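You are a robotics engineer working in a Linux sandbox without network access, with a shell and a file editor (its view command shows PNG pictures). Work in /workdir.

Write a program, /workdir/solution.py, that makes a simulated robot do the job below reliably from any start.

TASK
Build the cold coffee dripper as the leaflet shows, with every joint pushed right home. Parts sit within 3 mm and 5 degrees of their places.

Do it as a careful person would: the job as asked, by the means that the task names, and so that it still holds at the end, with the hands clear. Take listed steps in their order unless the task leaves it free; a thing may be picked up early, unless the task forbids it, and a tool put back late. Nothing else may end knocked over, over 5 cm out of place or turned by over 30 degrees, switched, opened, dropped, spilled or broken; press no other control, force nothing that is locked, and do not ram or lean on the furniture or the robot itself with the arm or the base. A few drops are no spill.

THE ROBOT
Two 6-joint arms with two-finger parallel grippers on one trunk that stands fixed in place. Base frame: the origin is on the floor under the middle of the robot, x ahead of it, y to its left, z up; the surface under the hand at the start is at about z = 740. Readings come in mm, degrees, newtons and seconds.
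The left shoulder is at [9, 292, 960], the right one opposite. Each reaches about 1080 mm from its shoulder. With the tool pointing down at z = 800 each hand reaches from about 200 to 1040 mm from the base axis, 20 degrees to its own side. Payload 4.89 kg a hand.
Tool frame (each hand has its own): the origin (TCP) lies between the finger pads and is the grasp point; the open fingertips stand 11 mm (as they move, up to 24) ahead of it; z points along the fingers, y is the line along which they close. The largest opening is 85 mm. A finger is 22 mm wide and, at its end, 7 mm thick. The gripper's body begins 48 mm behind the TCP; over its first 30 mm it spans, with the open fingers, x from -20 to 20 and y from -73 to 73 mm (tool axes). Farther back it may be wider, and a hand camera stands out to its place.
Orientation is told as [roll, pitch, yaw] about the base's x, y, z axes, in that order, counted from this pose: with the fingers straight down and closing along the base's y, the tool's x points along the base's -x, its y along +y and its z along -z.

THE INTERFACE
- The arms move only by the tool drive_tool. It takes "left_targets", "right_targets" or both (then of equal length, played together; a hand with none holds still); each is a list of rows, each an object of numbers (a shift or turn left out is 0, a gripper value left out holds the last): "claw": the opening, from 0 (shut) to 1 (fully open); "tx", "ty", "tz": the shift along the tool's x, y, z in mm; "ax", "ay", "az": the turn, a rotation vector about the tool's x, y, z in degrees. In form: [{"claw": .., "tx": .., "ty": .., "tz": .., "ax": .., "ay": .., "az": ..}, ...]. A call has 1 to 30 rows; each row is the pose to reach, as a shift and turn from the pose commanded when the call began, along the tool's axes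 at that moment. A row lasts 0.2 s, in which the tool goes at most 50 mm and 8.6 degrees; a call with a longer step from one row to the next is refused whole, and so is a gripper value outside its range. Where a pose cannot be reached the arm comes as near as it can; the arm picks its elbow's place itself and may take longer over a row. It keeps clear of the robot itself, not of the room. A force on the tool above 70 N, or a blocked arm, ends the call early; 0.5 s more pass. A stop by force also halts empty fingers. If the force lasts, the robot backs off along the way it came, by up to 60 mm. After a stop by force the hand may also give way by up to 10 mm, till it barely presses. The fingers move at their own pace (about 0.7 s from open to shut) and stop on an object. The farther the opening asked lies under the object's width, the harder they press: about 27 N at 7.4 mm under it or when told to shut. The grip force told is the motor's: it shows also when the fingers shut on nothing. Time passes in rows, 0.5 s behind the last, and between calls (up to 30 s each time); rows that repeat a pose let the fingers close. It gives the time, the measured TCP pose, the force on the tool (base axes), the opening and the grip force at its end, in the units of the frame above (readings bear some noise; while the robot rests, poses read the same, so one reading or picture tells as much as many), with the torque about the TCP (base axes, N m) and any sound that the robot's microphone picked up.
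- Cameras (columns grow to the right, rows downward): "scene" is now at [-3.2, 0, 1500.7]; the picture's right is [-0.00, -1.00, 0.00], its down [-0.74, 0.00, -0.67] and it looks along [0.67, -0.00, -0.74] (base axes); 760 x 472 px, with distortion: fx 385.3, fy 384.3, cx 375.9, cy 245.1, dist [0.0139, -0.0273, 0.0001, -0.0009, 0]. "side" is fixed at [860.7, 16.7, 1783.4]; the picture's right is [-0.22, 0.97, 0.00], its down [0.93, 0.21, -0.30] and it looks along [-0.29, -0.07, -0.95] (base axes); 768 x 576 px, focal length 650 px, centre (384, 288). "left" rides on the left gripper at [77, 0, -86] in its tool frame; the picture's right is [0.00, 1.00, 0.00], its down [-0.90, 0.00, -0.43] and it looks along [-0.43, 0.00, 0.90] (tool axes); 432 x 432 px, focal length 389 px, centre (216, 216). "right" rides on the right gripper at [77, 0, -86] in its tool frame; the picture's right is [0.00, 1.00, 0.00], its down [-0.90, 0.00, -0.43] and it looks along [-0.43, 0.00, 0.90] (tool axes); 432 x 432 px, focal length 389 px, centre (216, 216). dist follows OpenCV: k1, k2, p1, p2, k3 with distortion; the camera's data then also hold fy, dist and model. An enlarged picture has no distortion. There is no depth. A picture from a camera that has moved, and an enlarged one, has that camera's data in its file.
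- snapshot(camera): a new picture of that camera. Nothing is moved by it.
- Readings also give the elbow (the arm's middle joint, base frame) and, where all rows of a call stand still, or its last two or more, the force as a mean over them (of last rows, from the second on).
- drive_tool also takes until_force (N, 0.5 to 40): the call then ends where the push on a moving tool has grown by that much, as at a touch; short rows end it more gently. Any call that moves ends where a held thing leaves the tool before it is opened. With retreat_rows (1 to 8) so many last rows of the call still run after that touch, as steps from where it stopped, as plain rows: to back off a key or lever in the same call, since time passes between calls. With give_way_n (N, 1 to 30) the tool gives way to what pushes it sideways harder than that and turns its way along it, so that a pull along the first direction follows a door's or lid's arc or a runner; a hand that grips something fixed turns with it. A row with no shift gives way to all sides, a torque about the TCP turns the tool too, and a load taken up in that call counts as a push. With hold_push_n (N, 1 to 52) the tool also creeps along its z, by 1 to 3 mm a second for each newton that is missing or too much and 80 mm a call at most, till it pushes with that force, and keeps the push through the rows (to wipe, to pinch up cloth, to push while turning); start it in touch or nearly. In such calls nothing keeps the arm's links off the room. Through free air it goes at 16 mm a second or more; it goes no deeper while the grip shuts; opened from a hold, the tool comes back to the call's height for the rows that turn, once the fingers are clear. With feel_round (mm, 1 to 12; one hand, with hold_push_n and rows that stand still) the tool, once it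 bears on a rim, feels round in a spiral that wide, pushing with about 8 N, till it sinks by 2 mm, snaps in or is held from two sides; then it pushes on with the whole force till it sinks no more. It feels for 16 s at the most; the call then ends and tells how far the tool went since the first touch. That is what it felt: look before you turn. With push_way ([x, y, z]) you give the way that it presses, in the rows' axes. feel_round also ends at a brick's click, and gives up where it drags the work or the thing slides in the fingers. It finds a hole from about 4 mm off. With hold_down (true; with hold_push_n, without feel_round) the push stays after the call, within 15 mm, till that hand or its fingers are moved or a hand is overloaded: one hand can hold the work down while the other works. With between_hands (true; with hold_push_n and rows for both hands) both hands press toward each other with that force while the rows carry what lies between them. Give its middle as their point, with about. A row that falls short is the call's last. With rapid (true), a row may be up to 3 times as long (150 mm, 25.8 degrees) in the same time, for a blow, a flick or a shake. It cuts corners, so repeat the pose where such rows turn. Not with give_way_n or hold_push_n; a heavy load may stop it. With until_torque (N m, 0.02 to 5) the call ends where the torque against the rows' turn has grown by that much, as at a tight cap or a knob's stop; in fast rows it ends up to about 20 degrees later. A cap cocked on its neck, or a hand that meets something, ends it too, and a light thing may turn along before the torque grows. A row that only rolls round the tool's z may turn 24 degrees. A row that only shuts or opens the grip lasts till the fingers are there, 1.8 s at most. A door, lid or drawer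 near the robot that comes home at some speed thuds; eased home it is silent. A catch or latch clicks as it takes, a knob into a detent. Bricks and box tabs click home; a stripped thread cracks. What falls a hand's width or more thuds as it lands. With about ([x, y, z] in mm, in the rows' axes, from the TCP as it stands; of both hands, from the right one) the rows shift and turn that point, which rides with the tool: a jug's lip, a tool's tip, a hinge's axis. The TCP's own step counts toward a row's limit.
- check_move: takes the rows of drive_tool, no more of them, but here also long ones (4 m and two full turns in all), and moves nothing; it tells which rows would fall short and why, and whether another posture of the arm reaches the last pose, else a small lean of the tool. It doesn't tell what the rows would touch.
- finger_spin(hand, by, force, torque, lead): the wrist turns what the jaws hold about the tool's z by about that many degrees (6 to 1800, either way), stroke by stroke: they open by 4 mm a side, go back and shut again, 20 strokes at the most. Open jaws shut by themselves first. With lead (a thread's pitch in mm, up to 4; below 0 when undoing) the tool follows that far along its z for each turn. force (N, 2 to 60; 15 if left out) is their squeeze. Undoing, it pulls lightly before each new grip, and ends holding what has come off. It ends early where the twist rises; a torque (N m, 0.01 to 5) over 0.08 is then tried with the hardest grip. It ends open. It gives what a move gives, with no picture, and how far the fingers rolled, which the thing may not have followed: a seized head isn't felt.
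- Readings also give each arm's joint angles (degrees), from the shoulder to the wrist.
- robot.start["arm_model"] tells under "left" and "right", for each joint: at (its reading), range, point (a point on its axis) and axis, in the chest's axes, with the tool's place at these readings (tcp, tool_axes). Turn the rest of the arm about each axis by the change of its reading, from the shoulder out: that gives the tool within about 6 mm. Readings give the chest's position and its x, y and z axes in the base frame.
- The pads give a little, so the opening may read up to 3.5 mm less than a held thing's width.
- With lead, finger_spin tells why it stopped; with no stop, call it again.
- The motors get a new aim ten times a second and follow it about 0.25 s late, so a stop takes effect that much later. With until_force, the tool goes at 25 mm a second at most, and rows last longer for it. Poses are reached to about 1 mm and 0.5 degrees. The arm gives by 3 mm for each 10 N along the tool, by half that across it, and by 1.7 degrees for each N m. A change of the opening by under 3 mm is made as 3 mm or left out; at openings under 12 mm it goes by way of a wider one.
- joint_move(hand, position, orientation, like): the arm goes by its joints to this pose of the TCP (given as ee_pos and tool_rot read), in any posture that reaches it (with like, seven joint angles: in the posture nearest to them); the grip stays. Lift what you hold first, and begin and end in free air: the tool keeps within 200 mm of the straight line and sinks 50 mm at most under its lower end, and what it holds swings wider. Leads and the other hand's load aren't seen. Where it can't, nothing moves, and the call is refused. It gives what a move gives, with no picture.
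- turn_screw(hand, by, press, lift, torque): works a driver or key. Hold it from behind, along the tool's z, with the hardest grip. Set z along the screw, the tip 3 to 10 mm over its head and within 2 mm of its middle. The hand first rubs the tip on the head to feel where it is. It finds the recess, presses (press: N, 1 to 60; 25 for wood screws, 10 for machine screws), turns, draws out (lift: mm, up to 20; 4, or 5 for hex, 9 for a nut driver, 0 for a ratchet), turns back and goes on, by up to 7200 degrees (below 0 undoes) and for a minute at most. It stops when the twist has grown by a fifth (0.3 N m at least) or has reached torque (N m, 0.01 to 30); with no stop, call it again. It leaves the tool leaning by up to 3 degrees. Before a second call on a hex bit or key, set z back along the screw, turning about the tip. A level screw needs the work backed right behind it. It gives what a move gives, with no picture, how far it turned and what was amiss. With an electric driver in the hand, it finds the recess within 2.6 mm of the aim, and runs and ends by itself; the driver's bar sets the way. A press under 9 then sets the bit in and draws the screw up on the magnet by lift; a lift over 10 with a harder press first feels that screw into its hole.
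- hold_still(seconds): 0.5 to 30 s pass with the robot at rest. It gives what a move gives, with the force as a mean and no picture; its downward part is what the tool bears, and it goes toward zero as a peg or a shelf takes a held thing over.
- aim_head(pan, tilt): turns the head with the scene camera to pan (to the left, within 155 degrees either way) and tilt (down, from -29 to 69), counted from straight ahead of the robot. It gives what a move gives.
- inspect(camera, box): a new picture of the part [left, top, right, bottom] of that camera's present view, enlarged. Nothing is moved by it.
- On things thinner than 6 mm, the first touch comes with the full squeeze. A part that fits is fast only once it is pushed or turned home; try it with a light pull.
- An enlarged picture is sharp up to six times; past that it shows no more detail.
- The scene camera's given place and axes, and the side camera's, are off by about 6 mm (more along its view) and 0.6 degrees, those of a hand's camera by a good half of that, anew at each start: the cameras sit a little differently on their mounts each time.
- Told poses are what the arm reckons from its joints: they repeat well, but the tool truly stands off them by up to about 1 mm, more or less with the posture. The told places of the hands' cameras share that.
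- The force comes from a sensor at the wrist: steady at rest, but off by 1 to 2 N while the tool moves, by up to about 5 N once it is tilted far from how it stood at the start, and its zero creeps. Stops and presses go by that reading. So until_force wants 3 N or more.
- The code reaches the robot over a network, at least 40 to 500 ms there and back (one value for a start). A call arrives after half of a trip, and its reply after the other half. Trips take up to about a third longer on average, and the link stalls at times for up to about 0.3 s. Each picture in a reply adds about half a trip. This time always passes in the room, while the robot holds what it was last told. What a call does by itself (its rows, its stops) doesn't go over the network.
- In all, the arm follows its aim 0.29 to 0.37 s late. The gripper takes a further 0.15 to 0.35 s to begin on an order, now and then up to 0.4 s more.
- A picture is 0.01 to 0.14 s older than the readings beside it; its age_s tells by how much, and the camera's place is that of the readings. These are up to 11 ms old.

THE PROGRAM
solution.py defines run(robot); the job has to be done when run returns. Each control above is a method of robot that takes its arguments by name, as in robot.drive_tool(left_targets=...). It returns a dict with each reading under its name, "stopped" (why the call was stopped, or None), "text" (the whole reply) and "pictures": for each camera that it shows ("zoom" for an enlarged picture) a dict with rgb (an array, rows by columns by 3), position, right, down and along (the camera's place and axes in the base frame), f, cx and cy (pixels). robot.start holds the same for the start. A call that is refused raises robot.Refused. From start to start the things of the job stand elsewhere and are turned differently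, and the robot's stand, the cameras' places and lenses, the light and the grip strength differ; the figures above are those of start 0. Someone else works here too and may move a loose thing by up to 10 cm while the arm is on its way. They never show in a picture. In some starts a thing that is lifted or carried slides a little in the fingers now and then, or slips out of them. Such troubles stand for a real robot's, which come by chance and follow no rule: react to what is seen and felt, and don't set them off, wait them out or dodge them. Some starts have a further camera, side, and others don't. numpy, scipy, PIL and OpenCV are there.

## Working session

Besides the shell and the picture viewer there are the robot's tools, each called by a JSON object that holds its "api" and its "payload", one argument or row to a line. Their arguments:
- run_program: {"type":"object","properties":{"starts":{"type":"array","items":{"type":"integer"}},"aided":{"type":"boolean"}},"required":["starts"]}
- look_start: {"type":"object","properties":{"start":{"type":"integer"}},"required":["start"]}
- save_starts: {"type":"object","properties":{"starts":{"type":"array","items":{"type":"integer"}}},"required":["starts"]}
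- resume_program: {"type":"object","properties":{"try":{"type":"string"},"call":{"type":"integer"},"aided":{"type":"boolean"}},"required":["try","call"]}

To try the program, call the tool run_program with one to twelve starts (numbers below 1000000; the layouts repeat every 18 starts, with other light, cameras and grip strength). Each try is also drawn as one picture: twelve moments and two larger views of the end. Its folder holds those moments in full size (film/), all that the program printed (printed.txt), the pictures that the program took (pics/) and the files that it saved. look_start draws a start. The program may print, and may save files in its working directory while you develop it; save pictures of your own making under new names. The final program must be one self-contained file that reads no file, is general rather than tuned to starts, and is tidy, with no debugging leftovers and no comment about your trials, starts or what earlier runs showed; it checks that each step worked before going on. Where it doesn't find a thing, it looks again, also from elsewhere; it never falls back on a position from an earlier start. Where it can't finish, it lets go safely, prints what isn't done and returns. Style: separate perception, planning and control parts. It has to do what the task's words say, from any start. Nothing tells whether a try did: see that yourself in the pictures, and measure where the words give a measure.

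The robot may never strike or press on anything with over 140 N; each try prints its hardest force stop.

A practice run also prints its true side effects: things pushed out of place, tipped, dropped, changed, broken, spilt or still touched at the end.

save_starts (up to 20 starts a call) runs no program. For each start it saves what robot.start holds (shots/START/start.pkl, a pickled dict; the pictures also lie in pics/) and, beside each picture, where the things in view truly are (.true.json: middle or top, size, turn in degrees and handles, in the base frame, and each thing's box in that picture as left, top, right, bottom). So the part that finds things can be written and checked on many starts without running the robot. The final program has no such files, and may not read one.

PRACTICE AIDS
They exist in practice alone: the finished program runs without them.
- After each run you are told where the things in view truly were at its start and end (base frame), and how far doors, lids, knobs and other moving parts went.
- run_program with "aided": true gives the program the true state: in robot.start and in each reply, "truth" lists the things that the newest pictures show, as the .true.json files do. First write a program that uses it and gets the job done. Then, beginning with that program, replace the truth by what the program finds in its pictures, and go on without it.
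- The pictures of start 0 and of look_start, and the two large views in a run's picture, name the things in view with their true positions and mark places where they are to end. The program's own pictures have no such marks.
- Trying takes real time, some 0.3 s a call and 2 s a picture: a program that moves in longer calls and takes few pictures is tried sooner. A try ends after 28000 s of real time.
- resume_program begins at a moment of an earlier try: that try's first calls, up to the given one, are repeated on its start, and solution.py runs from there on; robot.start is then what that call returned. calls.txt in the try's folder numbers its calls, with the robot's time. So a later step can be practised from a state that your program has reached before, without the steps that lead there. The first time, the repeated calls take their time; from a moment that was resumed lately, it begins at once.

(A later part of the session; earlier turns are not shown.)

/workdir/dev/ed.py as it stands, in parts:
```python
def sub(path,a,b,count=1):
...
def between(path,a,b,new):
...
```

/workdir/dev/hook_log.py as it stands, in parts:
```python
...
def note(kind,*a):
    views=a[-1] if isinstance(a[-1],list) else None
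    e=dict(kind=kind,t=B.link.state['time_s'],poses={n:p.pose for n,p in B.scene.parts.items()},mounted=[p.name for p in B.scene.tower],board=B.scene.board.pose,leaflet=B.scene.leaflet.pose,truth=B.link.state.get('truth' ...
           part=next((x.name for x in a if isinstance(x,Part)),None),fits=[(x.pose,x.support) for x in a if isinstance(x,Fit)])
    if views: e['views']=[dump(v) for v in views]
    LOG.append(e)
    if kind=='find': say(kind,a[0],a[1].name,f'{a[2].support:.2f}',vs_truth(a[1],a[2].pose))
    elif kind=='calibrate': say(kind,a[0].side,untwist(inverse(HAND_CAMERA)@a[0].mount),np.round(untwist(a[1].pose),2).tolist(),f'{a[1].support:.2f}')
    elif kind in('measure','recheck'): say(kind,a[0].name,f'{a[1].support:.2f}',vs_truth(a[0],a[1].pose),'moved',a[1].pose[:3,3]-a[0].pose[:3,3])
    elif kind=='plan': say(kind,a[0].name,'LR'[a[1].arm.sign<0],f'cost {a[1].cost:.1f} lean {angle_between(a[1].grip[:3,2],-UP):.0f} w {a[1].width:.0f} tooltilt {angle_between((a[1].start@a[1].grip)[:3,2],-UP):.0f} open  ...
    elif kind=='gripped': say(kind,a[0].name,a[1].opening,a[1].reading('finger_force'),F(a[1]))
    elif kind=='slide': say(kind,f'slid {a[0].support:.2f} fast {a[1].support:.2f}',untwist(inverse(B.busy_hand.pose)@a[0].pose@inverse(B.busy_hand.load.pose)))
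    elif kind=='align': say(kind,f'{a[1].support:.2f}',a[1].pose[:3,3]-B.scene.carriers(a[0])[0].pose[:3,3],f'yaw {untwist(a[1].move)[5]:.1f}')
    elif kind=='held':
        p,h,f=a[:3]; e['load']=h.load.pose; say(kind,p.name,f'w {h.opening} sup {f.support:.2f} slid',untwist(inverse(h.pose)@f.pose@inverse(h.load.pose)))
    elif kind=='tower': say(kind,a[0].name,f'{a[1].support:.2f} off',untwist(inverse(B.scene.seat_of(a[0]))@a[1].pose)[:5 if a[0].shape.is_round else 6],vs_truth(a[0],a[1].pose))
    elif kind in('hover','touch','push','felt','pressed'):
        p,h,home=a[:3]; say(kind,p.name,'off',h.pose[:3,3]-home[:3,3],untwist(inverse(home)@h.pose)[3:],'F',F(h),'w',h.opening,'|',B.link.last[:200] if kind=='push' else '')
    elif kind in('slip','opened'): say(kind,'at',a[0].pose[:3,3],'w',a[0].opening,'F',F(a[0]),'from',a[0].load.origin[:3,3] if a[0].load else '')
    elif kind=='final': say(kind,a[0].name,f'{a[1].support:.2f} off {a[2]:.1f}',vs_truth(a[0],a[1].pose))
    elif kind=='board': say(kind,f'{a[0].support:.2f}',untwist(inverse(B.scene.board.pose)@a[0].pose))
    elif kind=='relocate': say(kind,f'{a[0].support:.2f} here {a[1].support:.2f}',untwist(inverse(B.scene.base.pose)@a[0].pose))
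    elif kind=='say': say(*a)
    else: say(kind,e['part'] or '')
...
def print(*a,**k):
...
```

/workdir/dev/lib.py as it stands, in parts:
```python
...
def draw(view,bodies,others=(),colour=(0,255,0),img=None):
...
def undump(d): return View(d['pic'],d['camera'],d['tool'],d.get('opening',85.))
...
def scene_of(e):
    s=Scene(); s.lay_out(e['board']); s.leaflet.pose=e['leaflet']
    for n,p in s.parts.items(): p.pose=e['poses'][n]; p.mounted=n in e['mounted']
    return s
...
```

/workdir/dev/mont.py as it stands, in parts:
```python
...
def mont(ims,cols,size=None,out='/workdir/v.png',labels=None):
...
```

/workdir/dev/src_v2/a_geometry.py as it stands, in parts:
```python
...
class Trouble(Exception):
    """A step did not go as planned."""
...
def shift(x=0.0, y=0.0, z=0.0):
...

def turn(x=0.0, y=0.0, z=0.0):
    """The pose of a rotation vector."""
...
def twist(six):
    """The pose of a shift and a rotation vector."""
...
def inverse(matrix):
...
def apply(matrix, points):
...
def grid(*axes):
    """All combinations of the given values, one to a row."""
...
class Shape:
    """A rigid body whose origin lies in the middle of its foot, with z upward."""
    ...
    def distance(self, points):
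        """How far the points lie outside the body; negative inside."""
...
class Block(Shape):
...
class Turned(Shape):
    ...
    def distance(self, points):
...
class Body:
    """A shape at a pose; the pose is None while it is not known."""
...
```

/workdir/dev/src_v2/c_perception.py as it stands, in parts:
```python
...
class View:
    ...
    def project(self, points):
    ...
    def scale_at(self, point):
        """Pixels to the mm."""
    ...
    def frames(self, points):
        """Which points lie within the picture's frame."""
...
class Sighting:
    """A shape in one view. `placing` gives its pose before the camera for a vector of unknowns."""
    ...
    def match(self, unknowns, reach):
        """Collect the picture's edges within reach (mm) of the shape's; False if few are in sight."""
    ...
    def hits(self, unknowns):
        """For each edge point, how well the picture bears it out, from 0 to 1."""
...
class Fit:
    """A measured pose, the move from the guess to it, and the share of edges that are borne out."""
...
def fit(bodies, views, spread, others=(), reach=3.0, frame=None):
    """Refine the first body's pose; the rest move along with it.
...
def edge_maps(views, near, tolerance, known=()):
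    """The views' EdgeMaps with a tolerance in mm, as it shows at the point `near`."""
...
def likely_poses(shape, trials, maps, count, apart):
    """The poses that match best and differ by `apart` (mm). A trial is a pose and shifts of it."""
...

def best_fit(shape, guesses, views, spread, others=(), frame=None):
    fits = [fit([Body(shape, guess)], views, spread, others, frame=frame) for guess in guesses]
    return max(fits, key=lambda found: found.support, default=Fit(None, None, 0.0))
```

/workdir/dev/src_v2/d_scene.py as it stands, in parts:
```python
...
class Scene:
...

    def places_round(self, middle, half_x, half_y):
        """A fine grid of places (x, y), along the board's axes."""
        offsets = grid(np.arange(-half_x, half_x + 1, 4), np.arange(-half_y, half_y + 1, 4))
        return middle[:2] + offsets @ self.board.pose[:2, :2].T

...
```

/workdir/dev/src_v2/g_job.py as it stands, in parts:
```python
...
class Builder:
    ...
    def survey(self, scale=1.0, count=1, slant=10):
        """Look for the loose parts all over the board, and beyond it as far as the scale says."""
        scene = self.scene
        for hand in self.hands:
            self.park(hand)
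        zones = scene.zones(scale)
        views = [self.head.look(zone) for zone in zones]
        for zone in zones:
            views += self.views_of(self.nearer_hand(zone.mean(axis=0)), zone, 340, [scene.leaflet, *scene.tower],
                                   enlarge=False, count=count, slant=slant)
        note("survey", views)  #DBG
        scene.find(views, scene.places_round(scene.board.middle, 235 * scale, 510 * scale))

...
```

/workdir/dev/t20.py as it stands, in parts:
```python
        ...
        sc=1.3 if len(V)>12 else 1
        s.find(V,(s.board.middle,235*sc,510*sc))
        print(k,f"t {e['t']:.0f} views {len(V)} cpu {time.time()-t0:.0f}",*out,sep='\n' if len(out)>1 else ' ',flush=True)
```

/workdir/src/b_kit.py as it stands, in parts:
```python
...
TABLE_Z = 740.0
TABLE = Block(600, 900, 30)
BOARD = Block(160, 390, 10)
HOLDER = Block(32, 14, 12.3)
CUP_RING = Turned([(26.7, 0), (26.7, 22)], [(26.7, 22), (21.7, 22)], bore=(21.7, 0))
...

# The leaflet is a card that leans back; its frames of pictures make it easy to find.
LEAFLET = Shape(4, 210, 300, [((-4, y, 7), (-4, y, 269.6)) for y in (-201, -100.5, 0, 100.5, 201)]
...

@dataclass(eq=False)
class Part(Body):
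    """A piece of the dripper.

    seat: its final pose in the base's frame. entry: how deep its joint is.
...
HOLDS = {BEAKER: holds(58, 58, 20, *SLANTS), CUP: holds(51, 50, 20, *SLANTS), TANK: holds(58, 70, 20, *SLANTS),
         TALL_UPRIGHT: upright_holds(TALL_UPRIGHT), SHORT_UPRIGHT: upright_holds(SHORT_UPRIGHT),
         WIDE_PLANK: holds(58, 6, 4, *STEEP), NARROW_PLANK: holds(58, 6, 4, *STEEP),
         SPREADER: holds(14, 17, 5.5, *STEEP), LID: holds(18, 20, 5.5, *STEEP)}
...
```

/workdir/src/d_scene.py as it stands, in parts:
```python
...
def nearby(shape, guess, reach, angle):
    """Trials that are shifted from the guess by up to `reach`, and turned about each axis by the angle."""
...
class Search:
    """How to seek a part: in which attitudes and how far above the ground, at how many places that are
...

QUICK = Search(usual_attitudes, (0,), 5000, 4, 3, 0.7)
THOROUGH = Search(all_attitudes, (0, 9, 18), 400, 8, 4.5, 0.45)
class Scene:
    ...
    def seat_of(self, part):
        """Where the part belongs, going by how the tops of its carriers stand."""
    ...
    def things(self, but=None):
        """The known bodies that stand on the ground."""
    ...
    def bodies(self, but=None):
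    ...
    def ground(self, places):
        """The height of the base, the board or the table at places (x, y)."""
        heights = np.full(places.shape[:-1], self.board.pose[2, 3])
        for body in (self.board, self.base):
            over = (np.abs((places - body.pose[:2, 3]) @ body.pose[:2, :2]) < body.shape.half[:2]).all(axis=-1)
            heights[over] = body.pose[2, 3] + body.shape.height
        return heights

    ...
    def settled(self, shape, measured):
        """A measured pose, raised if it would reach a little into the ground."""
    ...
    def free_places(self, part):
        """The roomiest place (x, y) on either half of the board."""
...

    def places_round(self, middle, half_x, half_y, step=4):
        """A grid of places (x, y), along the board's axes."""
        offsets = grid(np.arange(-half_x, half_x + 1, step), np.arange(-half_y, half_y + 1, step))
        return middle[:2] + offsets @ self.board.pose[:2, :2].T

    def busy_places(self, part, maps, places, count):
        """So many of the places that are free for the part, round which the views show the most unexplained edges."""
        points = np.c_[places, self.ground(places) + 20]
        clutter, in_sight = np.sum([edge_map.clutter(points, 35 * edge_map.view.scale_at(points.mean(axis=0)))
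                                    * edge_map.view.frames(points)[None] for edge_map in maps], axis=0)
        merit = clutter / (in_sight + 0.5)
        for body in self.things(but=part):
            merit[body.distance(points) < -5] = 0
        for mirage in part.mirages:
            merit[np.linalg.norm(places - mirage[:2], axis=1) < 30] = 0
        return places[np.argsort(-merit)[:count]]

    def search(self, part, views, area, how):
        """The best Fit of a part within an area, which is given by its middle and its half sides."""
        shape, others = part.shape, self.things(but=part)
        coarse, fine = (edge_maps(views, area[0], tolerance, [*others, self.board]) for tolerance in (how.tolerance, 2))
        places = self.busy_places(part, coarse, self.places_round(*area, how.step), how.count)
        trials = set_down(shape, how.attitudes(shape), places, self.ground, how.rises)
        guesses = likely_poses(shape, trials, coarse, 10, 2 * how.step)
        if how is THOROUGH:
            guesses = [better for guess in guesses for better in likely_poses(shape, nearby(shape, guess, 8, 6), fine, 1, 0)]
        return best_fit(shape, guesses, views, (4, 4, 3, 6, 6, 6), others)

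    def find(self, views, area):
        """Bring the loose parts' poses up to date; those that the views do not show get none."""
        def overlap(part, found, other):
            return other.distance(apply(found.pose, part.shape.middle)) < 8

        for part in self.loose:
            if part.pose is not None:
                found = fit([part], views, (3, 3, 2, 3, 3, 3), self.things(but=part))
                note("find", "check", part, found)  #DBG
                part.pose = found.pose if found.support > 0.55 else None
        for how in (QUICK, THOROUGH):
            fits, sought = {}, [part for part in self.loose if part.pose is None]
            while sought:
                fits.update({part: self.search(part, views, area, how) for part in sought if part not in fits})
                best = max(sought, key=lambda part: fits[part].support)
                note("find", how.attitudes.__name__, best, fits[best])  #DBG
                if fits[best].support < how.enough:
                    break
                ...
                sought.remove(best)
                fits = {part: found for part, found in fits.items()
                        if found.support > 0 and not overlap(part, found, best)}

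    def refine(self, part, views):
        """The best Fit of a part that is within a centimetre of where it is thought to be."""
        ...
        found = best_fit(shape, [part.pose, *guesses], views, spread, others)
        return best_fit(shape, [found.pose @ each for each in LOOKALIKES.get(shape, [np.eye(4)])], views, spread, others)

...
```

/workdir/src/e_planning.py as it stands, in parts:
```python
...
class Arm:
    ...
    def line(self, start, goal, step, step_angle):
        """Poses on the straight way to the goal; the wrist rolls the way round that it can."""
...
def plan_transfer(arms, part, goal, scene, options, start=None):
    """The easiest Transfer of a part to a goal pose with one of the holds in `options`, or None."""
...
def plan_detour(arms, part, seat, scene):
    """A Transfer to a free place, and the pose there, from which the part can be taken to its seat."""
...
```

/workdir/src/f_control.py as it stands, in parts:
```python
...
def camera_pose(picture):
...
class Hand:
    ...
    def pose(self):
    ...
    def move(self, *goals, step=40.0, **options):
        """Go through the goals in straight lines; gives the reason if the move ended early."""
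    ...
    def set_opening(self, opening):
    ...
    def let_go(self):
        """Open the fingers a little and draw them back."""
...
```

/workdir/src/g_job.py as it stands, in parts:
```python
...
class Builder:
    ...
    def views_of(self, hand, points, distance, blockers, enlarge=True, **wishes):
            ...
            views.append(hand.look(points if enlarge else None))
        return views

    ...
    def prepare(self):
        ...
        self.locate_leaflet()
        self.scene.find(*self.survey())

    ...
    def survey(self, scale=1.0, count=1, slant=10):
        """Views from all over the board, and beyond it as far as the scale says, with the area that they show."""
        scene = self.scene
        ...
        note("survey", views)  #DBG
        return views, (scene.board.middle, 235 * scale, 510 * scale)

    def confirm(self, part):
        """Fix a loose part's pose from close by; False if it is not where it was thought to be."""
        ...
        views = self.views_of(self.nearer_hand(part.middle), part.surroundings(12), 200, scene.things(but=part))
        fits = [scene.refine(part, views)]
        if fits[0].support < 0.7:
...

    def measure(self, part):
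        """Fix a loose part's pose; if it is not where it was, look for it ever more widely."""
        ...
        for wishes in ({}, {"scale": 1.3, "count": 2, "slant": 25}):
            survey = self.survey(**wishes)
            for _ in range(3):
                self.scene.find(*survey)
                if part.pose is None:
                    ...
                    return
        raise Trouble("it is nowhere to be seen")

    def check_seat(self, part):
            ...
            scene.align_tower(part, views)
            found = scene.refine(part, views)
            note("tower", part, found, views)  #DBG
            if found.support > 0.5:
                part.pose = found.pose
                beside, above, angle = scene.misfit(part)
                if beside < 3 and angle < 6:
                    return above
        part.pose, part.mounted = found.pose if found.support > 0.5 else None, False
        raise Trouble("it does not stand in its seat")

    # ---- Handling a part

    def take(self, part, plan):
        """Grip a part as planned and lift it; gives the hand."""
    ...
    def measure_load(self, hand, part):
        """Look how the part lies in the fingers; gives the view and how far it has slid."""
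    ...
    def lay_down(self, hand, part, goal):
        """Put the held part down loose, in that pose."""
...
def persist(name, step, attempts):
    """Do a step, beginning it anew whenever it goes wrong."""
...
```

```bash
cd /workdir && cat > dev/t21.py <<'E'
exec(open('/workdir/dev/lib.py').read())
ims=[];lab=[]
for k,t,name in ((5,453,'left tall upright'),(5,544,'left tall upright'),(14,297,'beaker'),(8,514,'left tall upright'),(8,614,'left tall upright')):
    L=pickle.load(open(f'/workdir/runs/013_start{k}/log.pkl','rb'))
    e=[e for e in L if e['kind']=='survey' and abs(e['t']-t)<2][0]; s=scene_of(e); V=[undump(d) for d in e['views']]; sc=1.3 if len(V)>12 else 1
    p=s.parts[name]; f=s.search(p,V,(s.board.middle,235*sc,510*sc),QUICK); b=Body(p.shape,f.pose); o=s.things(but=p); got=[]
    for v in V:
        S=Sighting(p.shape,v,lambda x:inverse(v.camera)@f.pose@twist(x),o)
        if S.match(np.zeros(6),1.3):
            h=S.hits(np.zeros(6)); r=int(80*v.scale_at(b.middle)); x,y=np.clip(v.project(b.middle),0,v.size).astype(int)
            im=cv2.copyMakeBorder(draw(v,[b],o),r,r,r,r,0); got.append((len(h),h.mean(),cv2.resize(im[y:y+2*r,x:x+2*r],(300,300))))
    print(k,t,f'{f.support:.2f}',b.middle,[(g[0],round(g[1],2)) for g in got],'leaflet dist',s.leaflet.distance(apply(f.pose,p.shape.hull)).min())
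    got.sort(key=lambda g:-g[0]); ims+=[g[2] for g in (got*2)[:2]]
mont(ims[0::2]+ims[1::2],5,300)
E
OMP_NUM_THREADS=1 python3 dev/t21.py
```

```text
5 453 0.84 [957.97 256.21 751.91] [(71, np.float32(0.97)), (83, np.float32(0.9)), (38, np.float32(0.76)), (45, np.float32(0.88))] leaflet dist -3.5970341449824446
5 544 0.80 [ 963.26 -596.9   745.39] [(247, np.float32(0.83)), (69, np.float32(0.72))] leaflet dist 548.4837087694095
14 297 0.74 [ 810.04 -640.55  776.43] [(628, np.float32(0.74)), (189, np.float32(0.78)), (34, np.float32(0.74))] leaflet dist 427.7992250481038
8 514 0.62 [860.44 -77.4  742.31] [(127, np.float32(0.53)), (57, np.float32(0.5)), (76, np.float32(0.91)), (99, np.float32(0.59))] leaflet dist -3.9111467225338856
8 614 0.68 [ 726.19 -597.82  745.8 ] [(122, np.float32(0.8)), (247, np.float32(0.73)), (17, np.float32(0.59)), (76, np.float32(0.43))] leaflet dist 445.45147241667473
```

View /workdir/v.png

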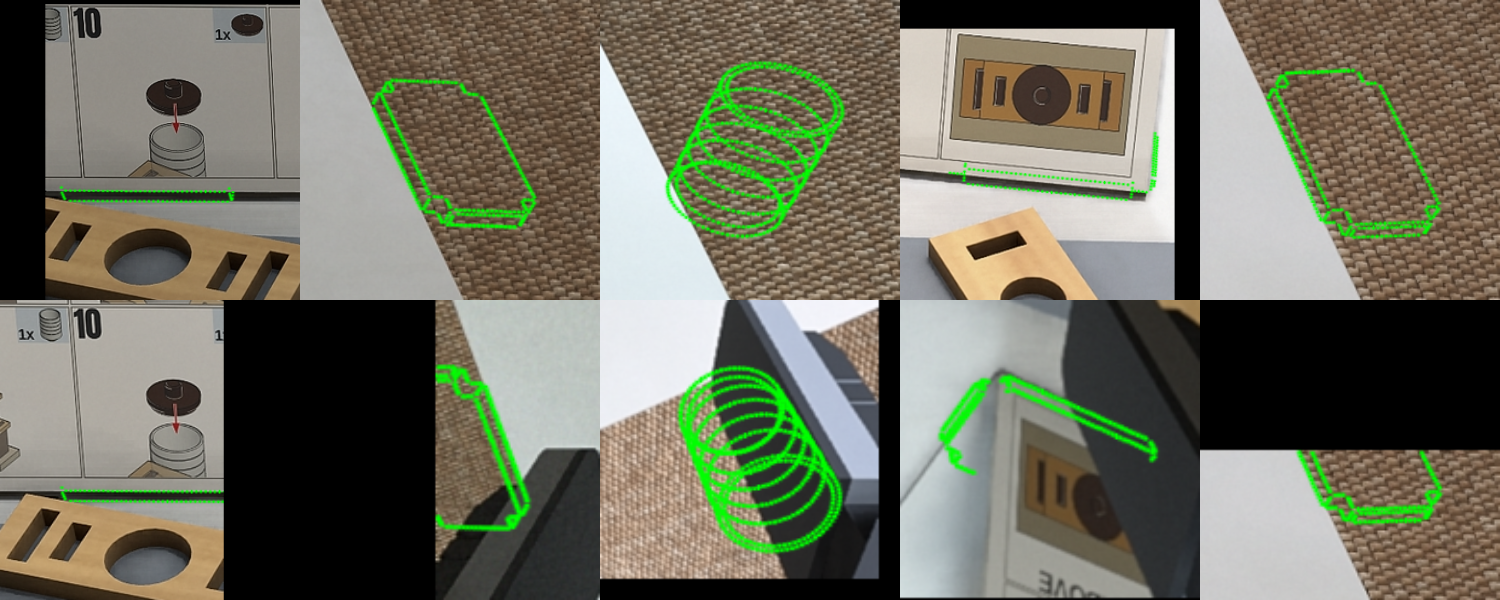

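```bash
cd /workdir && cat > dev/t22.py <<'E'
exec(open('/workdir/dev/lib.py').read())
ims=[]
for k,t in ((5,544),(14,297),(8,614),(8,113),(10,128),(11,240)):
    L=pickle.load(open(f'/workdir/runs/013_start{k}/log.pkl','rb'))
    e=[e for e in L if e['kind']=='survey' and abs(e['t']-t)<2][0]; s=scene_of(e); V=[undump(d) for d in e['views']]; sc=1.3 if len(V)>12 else 1
    maps=edge_maps(V,s.board.middle,4.5,s.things()+[s.board]); places=s.places_round(s.board.middle,235*sc,510*sc,8)
    points=np.c_[places,s.ground(places)+20]
    clutter,in_sight=np.sum([m.clutter(points,35*m.view.scale_at(points.mean(axis=0)))*m.view.frames(points)[None] for m in maps],axis=0)
    merit=clutter/(in_sight+.5); n=len(np.arange(-235*sc,235*sc+1,8))
    im=cv2.applyColorMap((np.clip(merit.reshape(n,-1)[::-1,::-1],0,1)*255).astype(np.uint8),cv2.COLORMAP_JET)
    ims.append(cv2.resize(im,(700,322),interpolation=0)); thr=np.sort(merit)[-400]
    print(k,t,'max',merit.max().round(2),'400th',thr.round(2),[(x['name'][-8:],round(float(merit[np.argmin(np.linalg.norm(places-x['centre'][:2],axis=1))]),2)) for x in e['truth'] if 'board' not in x['name'] and all(p.pose is None or np.linalg.norm(p.middle-x['centre'])>8 for p in s.parts.values())])
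cv2.imwrite('v.png',np.vstack([np.hstack(ims[i:i+2]) for i in (0,2,4)]))
E
OMP_NUM_THREADS=1 python3 dev/t22.py
```

```text
5 544 max 0.56 400th 0.46 [(' upright', 0.47)]
14 297 max 0.57 400th 0.47 [('e beaker', 0.56)]
8 614 max 0.58 400th 0.47 [(' upright', 0.36)]
8 113 max 0.6 400th 0.46 [('e beaker', 0.57), ('de plank', 0.56), ('ow plank', 0.54), ('lter cup', 0.53), ('spreader', 0.44), ('rip tank', 0.49), ('tank lid', 0.5)]
10 128 max 0.57 400th 0.43 [('e beaker', 0.49), ('de plank', 0.55), ('ow plank', 0.5), ('lter cup', 0.47), ('spreader', 0.46), ('rip tank', 0.55), ('tank lid', 0.45)]
11 240 max 0.49 400th 0.35 [('e beaker', 0.48)]
```

View /workdir/v.png

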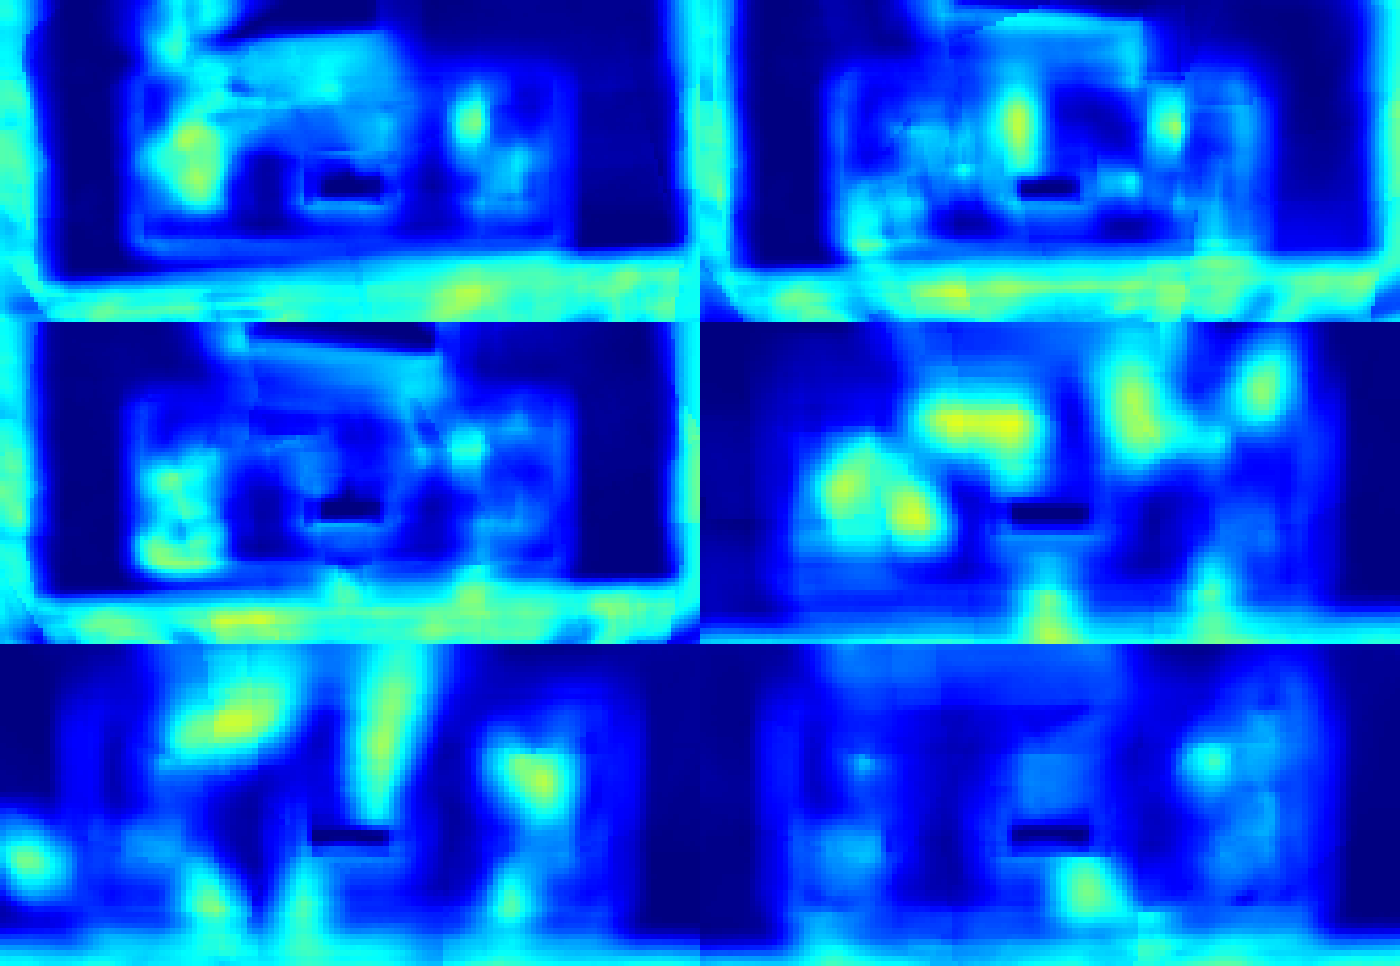

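```bash
cd /workdir && cat > dev/t23.py <<'E'
exec(open('/workdir/dev/lib.py').read())
ims=[]
for k in range(0,18,2):
    st=pickle.load(open(f'shots/{k}/start.pkl','rb')); p=st['pictures']['scene']; C=camera_pose(p)
    xs,ys=np.arange(1300,200,-3.),np.arange(750,-750,-3.); G=grid(xs,ys,(740,)); c=apply(inverse(C),G)
    K=np.array([[p['f'],0,p['cx']],[0,p.get('fy',p['f']),p['cy']],[0,0,1]]); uv=cv2.projectPoints(c,np.zeros(3),np.zeros(3),K,np.array(p.get('dist',[0,0,0,0,0]),float))[0].reshape(len(xs),len(ys),2).astype(np.float32)
    im=cv2.remap(np.ascontiguousarray(p['rgb'][...,::-1]),uv,None,1)
    for x in (300,1100): cv2.line(im,(0,(1300-x)//3),(500,(1300-x)//3),(0,0,255))
    for y in (-600,600): cv2.line(im,((750-y)//3,0),((750-y)//3,400),(0,0,255))
    ims.append(im)
cv2.imwrite('v.png',np.vstack([np.hstack(ims[i:i+3]) for i in (0,3,6)]))
E
python3 dev/t23.py
```

```text
(no output)
```

View /workdir/v.png

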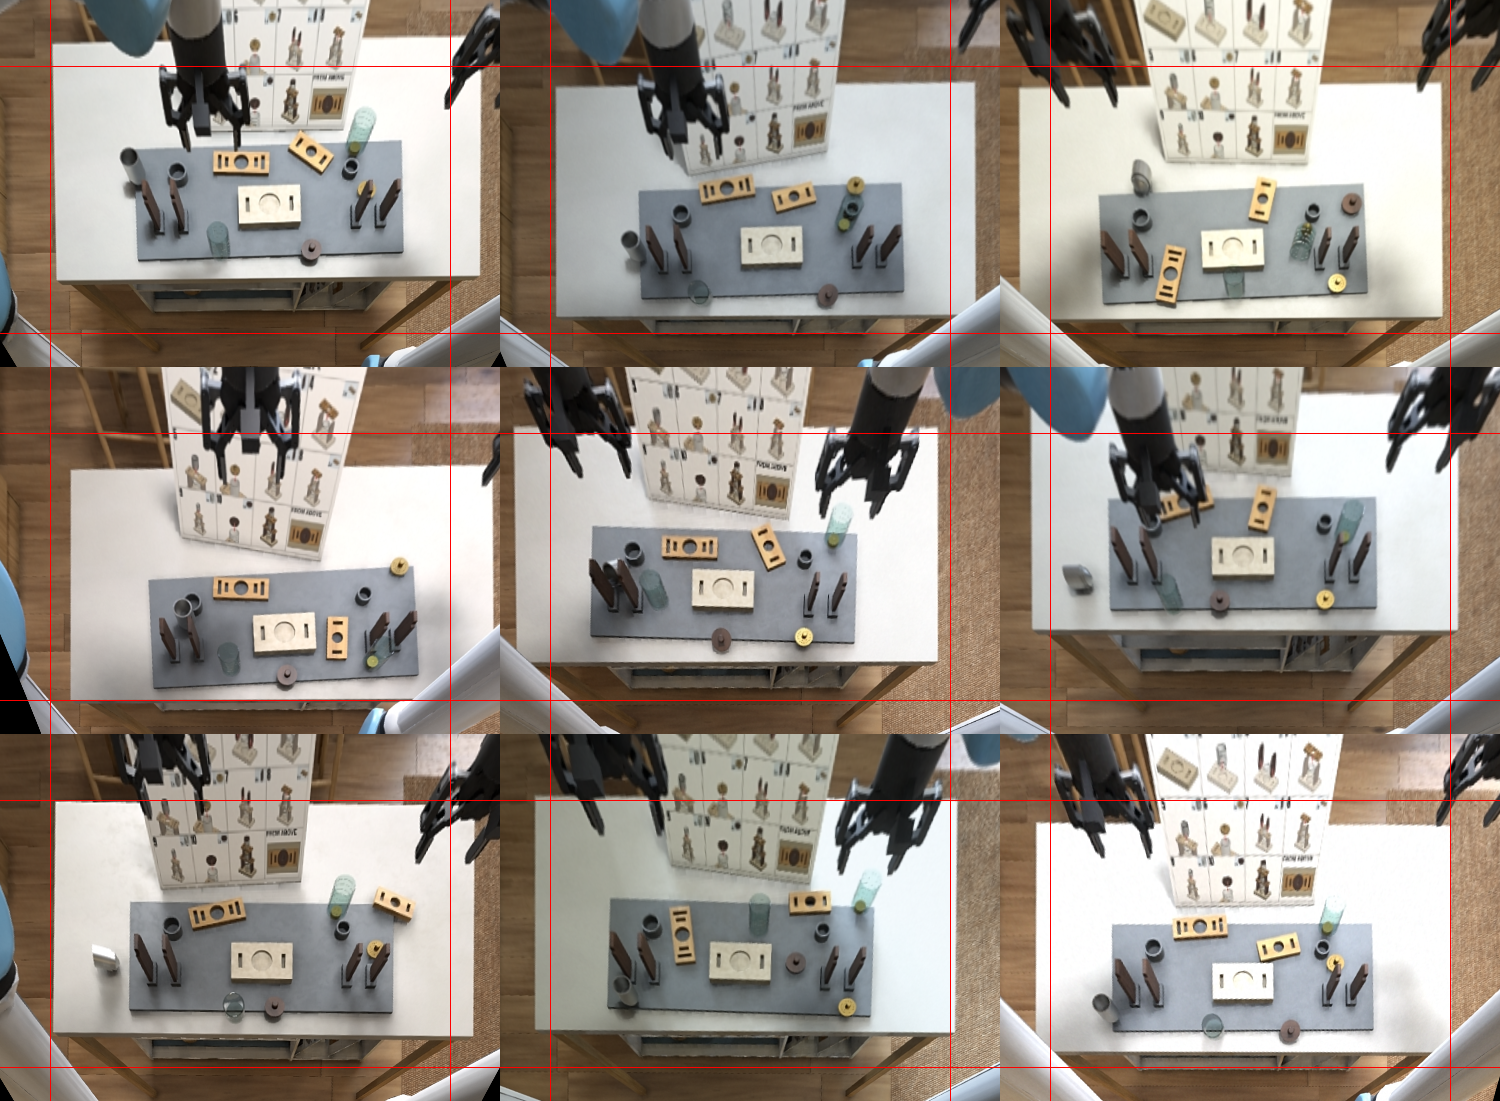

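```bash
cd /workdir && python3 - <<'E'
import sys; sys.path.insert(0,'dev')
from ed import *
k='src/b_kit.py'; d='src/d_scene.py'; g='src/g_job.py'
between(k,'# The leaflet is a card','\n\n@dataclass(eq=False)\nclass Part','''# The leaflet is a card that leans back on a prop; its frames of pictures make it easy to find.
LEAFLET = Shape(40, 210, 300, [((-40, y, 7), (-40, y, 269.6)) for y in (-201, -100.5, 0, 100.5, 201)]
                + [((-40, -201, z), (-40, 201, z)) for z in (7, 94.6, 182, 269.6)]
                + [((-40, -210, z), (-40, 210, z)) for z in (0, 300)]
                + [((-40, y, 0), (-40, y, 300)) for y in (-210, 210)])
LEAFLET_LEAN = turn(y=30) @ shift(40)
''')
sub(k,'''BOARD = Block(160, 390, 10)
''','''TABLE_TOP = np.array([(-200, -600), (300, 600)])  # how far round the board's middle a part can lie
BOARD = Block(160, 390, 10)
''')
sub(d,'QUICK = Search(usual_attitudes, (0,), 5000, 4, 3, 0.7)','QUICK = Search(usual_attitudes, (0,), 5000, 4, 3, 0.6)')
sub(d,'''        """The best Fit of a part within an area, which is given by its middle and its half sides."""
        shape, others = part.shape, self.things(but=part)
        coarse, fine = (edge_maps(views, area[0], tolerance, [*others, self.board]) for tolerance in (how.tolerance, 2))
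        places = self.busy_places(part, coarse, self.places_round(*area, how.step), how.count)
''','''        """The best Fit of a part within an area, which is given by two corners (x, y)."""
        shape, others, middle = part.shape, self.things(but=part), (*area.mean(axis=0), TABLE_Z + 30)
        coarse, fine = (edge_maps(views, middle, tolerance, [*others, self.board]) for tolerance in (how.tolerance, 2))
        places = self.busy_places(part, coarse, grid(*(np.arange(*ends, how.step) for ends in area.T)), how.count)
''')
sub(d,'    def find(self, views, area):','    def find(self, views):')
sub(d,'''        for how in (QUICK, THOROUGH):
''','''        area = self.board.middle[:2] + TABLE_TOP
        for how in (QUICK, THOROUGH):
''')
sub(d,'''    def places_round(self, middle, half_x, half_y, step=4):
        """A grid of places (x, y), along the board's axes."""
        offsets = grid(np.arange(-half_x, half_x + 1, step), np.arange(-half_y, half_y + 1, step))''','''    def places_round(self, middle, half_x, half_y):
        """A fine grid of places (x, y), along the board's axes."""
        offsets = grid(np.arange(-half_x, half_x + 1, 4), np.arange(-half_y, half_y + 1, 4))''')
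sub(g,'as far as the scale says, with the area that they show."""','as far as the scale says."""')
sub(g,'        return views, (scene.board.middle, 235 * scale, 510 * scale)','        return views')
sub(g,'self.scene.find(*self.survey())','self.scene.find(self.survey())')
sub(g,'''            survey = self.survey(**wishes)
            for _ in range(3):
                self.scene.find(*survey)''','''            views = self.survey(**wishes)
            for _ in range(3):
                self.scene.find(views)''')
between(g,'        fits = [scene.refine(part, views)]','    def measure(self','''        found = scene.refine(part, views)
        if found.support < 0.7:
            other = scene.search(part, views, part.middle[:2] + np.array([[-40], [40]]), THOROUGH)
            if other.support > found.support:
                found = scene.refine(part, views, other.pose)
        note("measure", part, found, views)  #DBG
        if found.support < 0.55:
            part.mirages, part.pose = (*part.mirages, part.middle), None
            return False
        part.pose = scene.settled(part.shape, found.pose)
        return True

''')
between(d,'    def refine(self','        return best_fit(shape, [found.pose @ each','''    def refine(self, part, views, guess):
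        """The best Fit of a part that is within a centimetre of the guessed pose."""
        shape, others, spread = part.shape, self.things(but=part), (3, 3, 2, 4, 4, 4)
        guesses = likely_poses(shape, nearby(shape, guess, 10, 5), edge_maps(views, guess[:3, 3], 1.5), 5, 2)
        found = best_fit(shape, [guess, *guesses], views, spread, others)
''')
sub(g,'found = scene.refine(part, views)\n','found = scene.refine(part, views, part.pose)\n',2)
sub('dev/t20.py','s.find(V,(s.board.middle,235*sc,510*sc))','s.find(V)')
sub('dev/lib.py',"s.leaflet.pose=e['leaflet']","s.leaflet.pose=e['leaflet']@shift(0 if e.get('v',0) else 36)")
sub('dev/hook_log.py',"e=dict(kind=kind,","e=dict(v=1,kind=kind,")
E
export OMP_NUM_THREADS=1; (python3 dev/t20.py 013 5 6 10 > a.txt 2>&1 &  python3 dev/t20.py 013 8 11 14 > b.txt 2>&1; wait); cat a.txt b.txt | grep -v "^[0-9]*$"
```

```text
t 128 views 12 cpu 44
   usual filter cup 0.36 BAD d 581.4 tilt 6/90
   all_a filter cup 0.85 ok  d 0.6 tilt 91/90
t 242 views 12 cpu 37
   usual beaker 0.29 BAD d 418.3 tilt 3/90
   all_a beaker 0.79 ok  d 3.0 tilt 90/90
t 427 views 12 cpu 44
   usual right tall upright 0.46 BAD d 379.7 tilt 92/90
   all_a right tall upright 0.81 ok  d 1.6 tilt 90/90
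5 t 116 views 12 cpu 28
5 t 298 views 12 cpu 9
t 453 views 12 cpu 37
   usual left tall upright 0.48 BAD d 172.7 tilt 91/73
   all_a left tall upright 0.61 BAD d 130.5 tilt 114/73
t 544 views 18 cpu 63
   usual left tall upright 0.50 BAD d 171.8 tilt 90/73
   all_a left tall upright 0.82 ok  d 0.5 tilt 73/73
6 t 113 views 12 cpu 35
t 214 views 12 cpu 30
   usual beaker 0.43 BAD d 731.7 tilt 1/102
   all_a beaker 0.73 ok  d 1.4 tilt 102/102
11 t 128 views 12 cpu 38
t 240 views 12 cpu 27
   usual beaker 0.52 BAD d 676.3 tilt 1/90
   all_a beaker 0.65 BAD d 679.4 tilt 133/90
14 t 111 views 12 cpu 35
t 204 views 12 cpu 30
   usual beaker 0.45 BAD d 13.6 tilt 2/90
   all_a beaker 0.74 ok  d 1.6 tilt 90/90
t 297 views 18 cpu 38
   usual beaker 0.32 BAD d 214.4 tilt 1/90
   all_a beaker 0.61 ok  d 0.7 tilt 90/90
14 t 505 views 12 cpu 9    usual right tall upright 0.94 BAD d 175.4 tilt 90/90
t 113 views 12 cpu 46
   usual filter cup 0.43 BAD d 41.3 tilt 7/58
   all_a filter cup 0.70 ok  d 2.0 tilt 56/58
8 t 211 views 12 cpu 4
8 t 353 views 12 cpu 11
t 514 views 12 cpu 50
   check filter cup 0.21 BAD d 26.3 tilt 59/66
   usual left tall upright 0.48 ok  d 3.1 tilt 90/93
   all_a left tall upright 0.84 ok  d 3.6 tilt 87/93
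   all_a filter cup 0.59 ok  d 2.5 tilt 66/66
t 614 views 18 cpu 55
   usual left tall upright 0.48 BAD d 154.3 tilt 90/0
   all_a left tall upright 0.78 ok  d 2.1 tilt 88/93
```

```bash
cd /workdir && sed -i "s/for k,t,name in (.*/for k,t,name,how in ((5,453,'left tall upright',THOROUGH),(11,240,'beaker',THOROUGH),(14,505,'right tall upright',QUICK),(11,240,'beaker',QUICK),(5,453,'left tall upright',QUICK)):/; s/(s.board.middle,235\*sc,510\*sc),QUICK/s.board.middle[:2]+TABLE_TOP,how/" dev/t21.py && OMP_NUM_THREADS=1 python3 dev/t21.py
```

```text
5 453 0.63 [846.36 249.64 814.66] [(230, np.float32(0.83)), (150, np.float32(0.9)), (107, np.float32(0.28)), (85, np.float32(0.17))] leaflet dist 48.144304296921746
11 240 0.65 [ 886.52 -620.1   784.58] [(453, np.float32(0.65))] leaflet dist 445.366289997191
14 505 0.92 [651.28 193.28 752.53] [(31, np.float32(1.0)), (31, np.float32(1.0)), (27, np.float32(1.0)), (69, np.float32(0.94)), (69, np.float32(0.97))] leaflet dist 171.61364690457845
11 240 0.52 [ 889.03 -614.44  776.28] [(541, np.float32(0.54))] leaflet dist 452.80827244258205
5 453 0.52 [860.71 260.38 756.25] [(59, np.float32(0.52)), (140, np.float32(0.38)), (114, np.float32(0.35)), (120, np.float32(0.35)), (88, np.float32(0.44))] leaflet dist 30.3661448685172
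```

View /workdir/v.png

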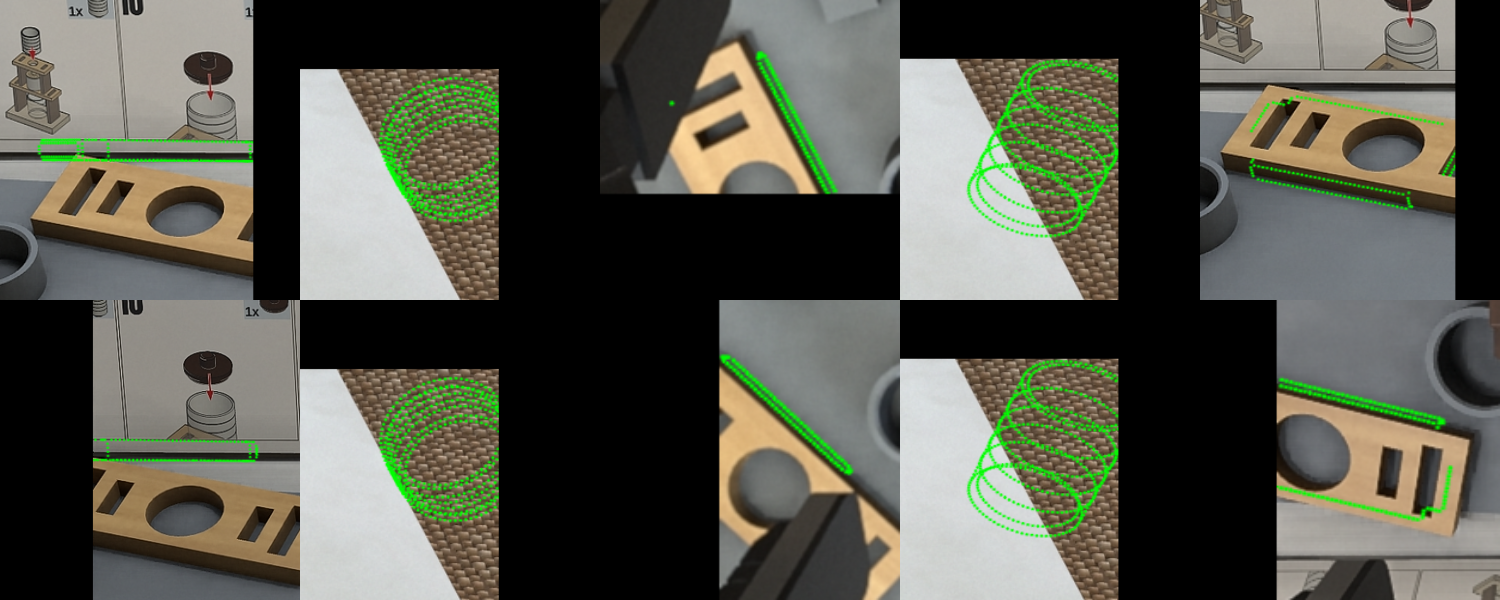

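```bash
cd /workdir && python3 - <<'E'
import sys; sys.path.insert(0,'dev')
from ed import *
k='src/b_kit.py'; d='src/d_scene.py'; g='src/g_job.py'; c='src/c_perception.py'
sub(k,'TABLE_TOP = np.array([(-200, -600), (300, 600)])','TABLE_TOP = np.array([(-205, -580), (300, 580)])')
sub(c,'''def best_fit(shape, guesses, views, spread, others=(), frame=None):
    fits = [fit([Body(shape, guess)], views, spread, others, frame=frame) for guess in guesses]
    return max(fits, key=lambda found: found.support, default=Fit(None, None, 0.0))
''','''def best_fit(shape, guesses, views, spread, others=(), frame=None, allowed=None):
    fits = [fit([Body(shape, guess)], views, spread, others, frame=frame) for guess in guesses]
    return max(filter(allowed, fits), key=lambda found: found.support, default=Fit(None, None, 0.0))
''')
sub(d,'''        """The height of the base, the board or the table at places (x, y)."""
        heights = np.full(places.shape[:-1], self.board.pose[2, 3])
        for body in (self.board, self.base):
''','''        """The height of the table, the board or the tower's topmost plate at places (x, y)."""
        heights = np.full(places.shape[:-1], self.board.pose[2, 3])
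        for body in (self.board, *(part for part in self.tower if isinstance(part.shape, Plate))):
''')
sub(d,'''    def busy_places(''','''    def is_possible(self, part, where):
        """Whether the part would be over the table, and in the way of nothing, at that pose."""
        core = apply(where, part.shape.middle + part.shape.half * grid(*[(-0.6, 0, 0.6)] * 3))
        inside = np.any([body.distance(core) < 0 for body in self.bodies(but=part) if body not in self.fixtures], axis=0)
        place = (core.mean(axis=0) - self.board.middle)[:2]
        return inside.mean() < 0.25 and (TABLE_TOP[0] < place).all() and (place < TABLE_TOP[1]).all()

    def busy_places(''')
sub(d,'''        return best_fit(shape, guesses, views, (4, 4, 3, 6, 6, 6), others)
''','''        return best_fit(shape, guesses, views, (4, 4, 3, 6, 6, 6), others,
                        allowed=lambda found: self.is_possible(part, found.pose))
''')
sub(d,'''        def overlap(part, found, other):
            return other.distance(apply(found.pose, part.shape.middle)) < 8

''','')
sub(d,'''                fits = {part: found for part, found in fits.items()
                        if found.support > 0 and not overlap(part, found, best)}''','''                fits = {part: found for part, found in fits.items()
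                        if found.pose is None or self.is_possible(part, found.pose)}''')
sub(g,'''                    return
        raise Trouble("it is nowhere to be seen")''','''                    return
        part.pose = self.scene.seat_of(part)
        if not self.confirm(part):
            raise Trouble("it is nowhere to be seen")''')
sub(g,'''        part.pose, part.mounted = found.pose if found.support > 0.5 else None, False
''','''        part.mounted = False
''')
open('dev/hook_scatter.py','w').write('''# drop-only test: every part is dropped, sought again, and taken again as far as the plan for its seat
def scatter(self):
    scene=self.scene; self.prepare(); rng=np.random.default_rng(int(abs(scene.base.pose[0,3])*1000))
    saved=scene.seat_of
    scene.seat_of=lambda part: scene.base.pose@part.seat
    def fetch(part):
        for _ in range(3):
            self.measure(part); seat=scene.seat_of(part)
            plan=plan_transfer(self.arms,part,seat,scene,HOLDS[part.shape])
            if plan: return self.take(part,plan)
            note('stuck',part); plan,goal=plan_detour(self.arms,part,seat,scene)
            if not plan: break
            say('DETOUR',part.name); self.lay_down(self.take(part,plan),part,goal@plan.goal_turn)
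        raise Trouble('it cannot be gripped where it lies')
    order=scene.loose; rng.shuffle(order)
    for part in order[:8]:
        try:
            h=persist(part.name,lambda: fetch(part),2)
            way=rng.normal(0,10,2); up=rng.uniform(0,60)
            h.move(shift(z=up)@h.aim,shift(*way,up)@h.aim@turn(*rng.normal(0,7,2),0))
            say('DROP',part.name,f'up {up+35:.0f}',way)
            h.load=None; h.set_opening(h.opening+8); h.move(shift(z=60)@h.aim)
            h=persist(part.name,lambda: fetch(part),3)
            self.measure_load(h,part); say('FAKE GOT',part.name)
            place=min(scene.free_places(part),key=lambda p:np.linalg.norm(p-h.pose[:2,3]))
            self.lay_down(h,part,h.load.origin)
        except Trouble as t:
            say('FAKE FAILED',part.name,t)
            for h in self.hands:
                if h.load is not None: h.let_go()
Builder.build=scatter
''')
E
python3 dev/build.py log scatter
```

```text
(no output)
```

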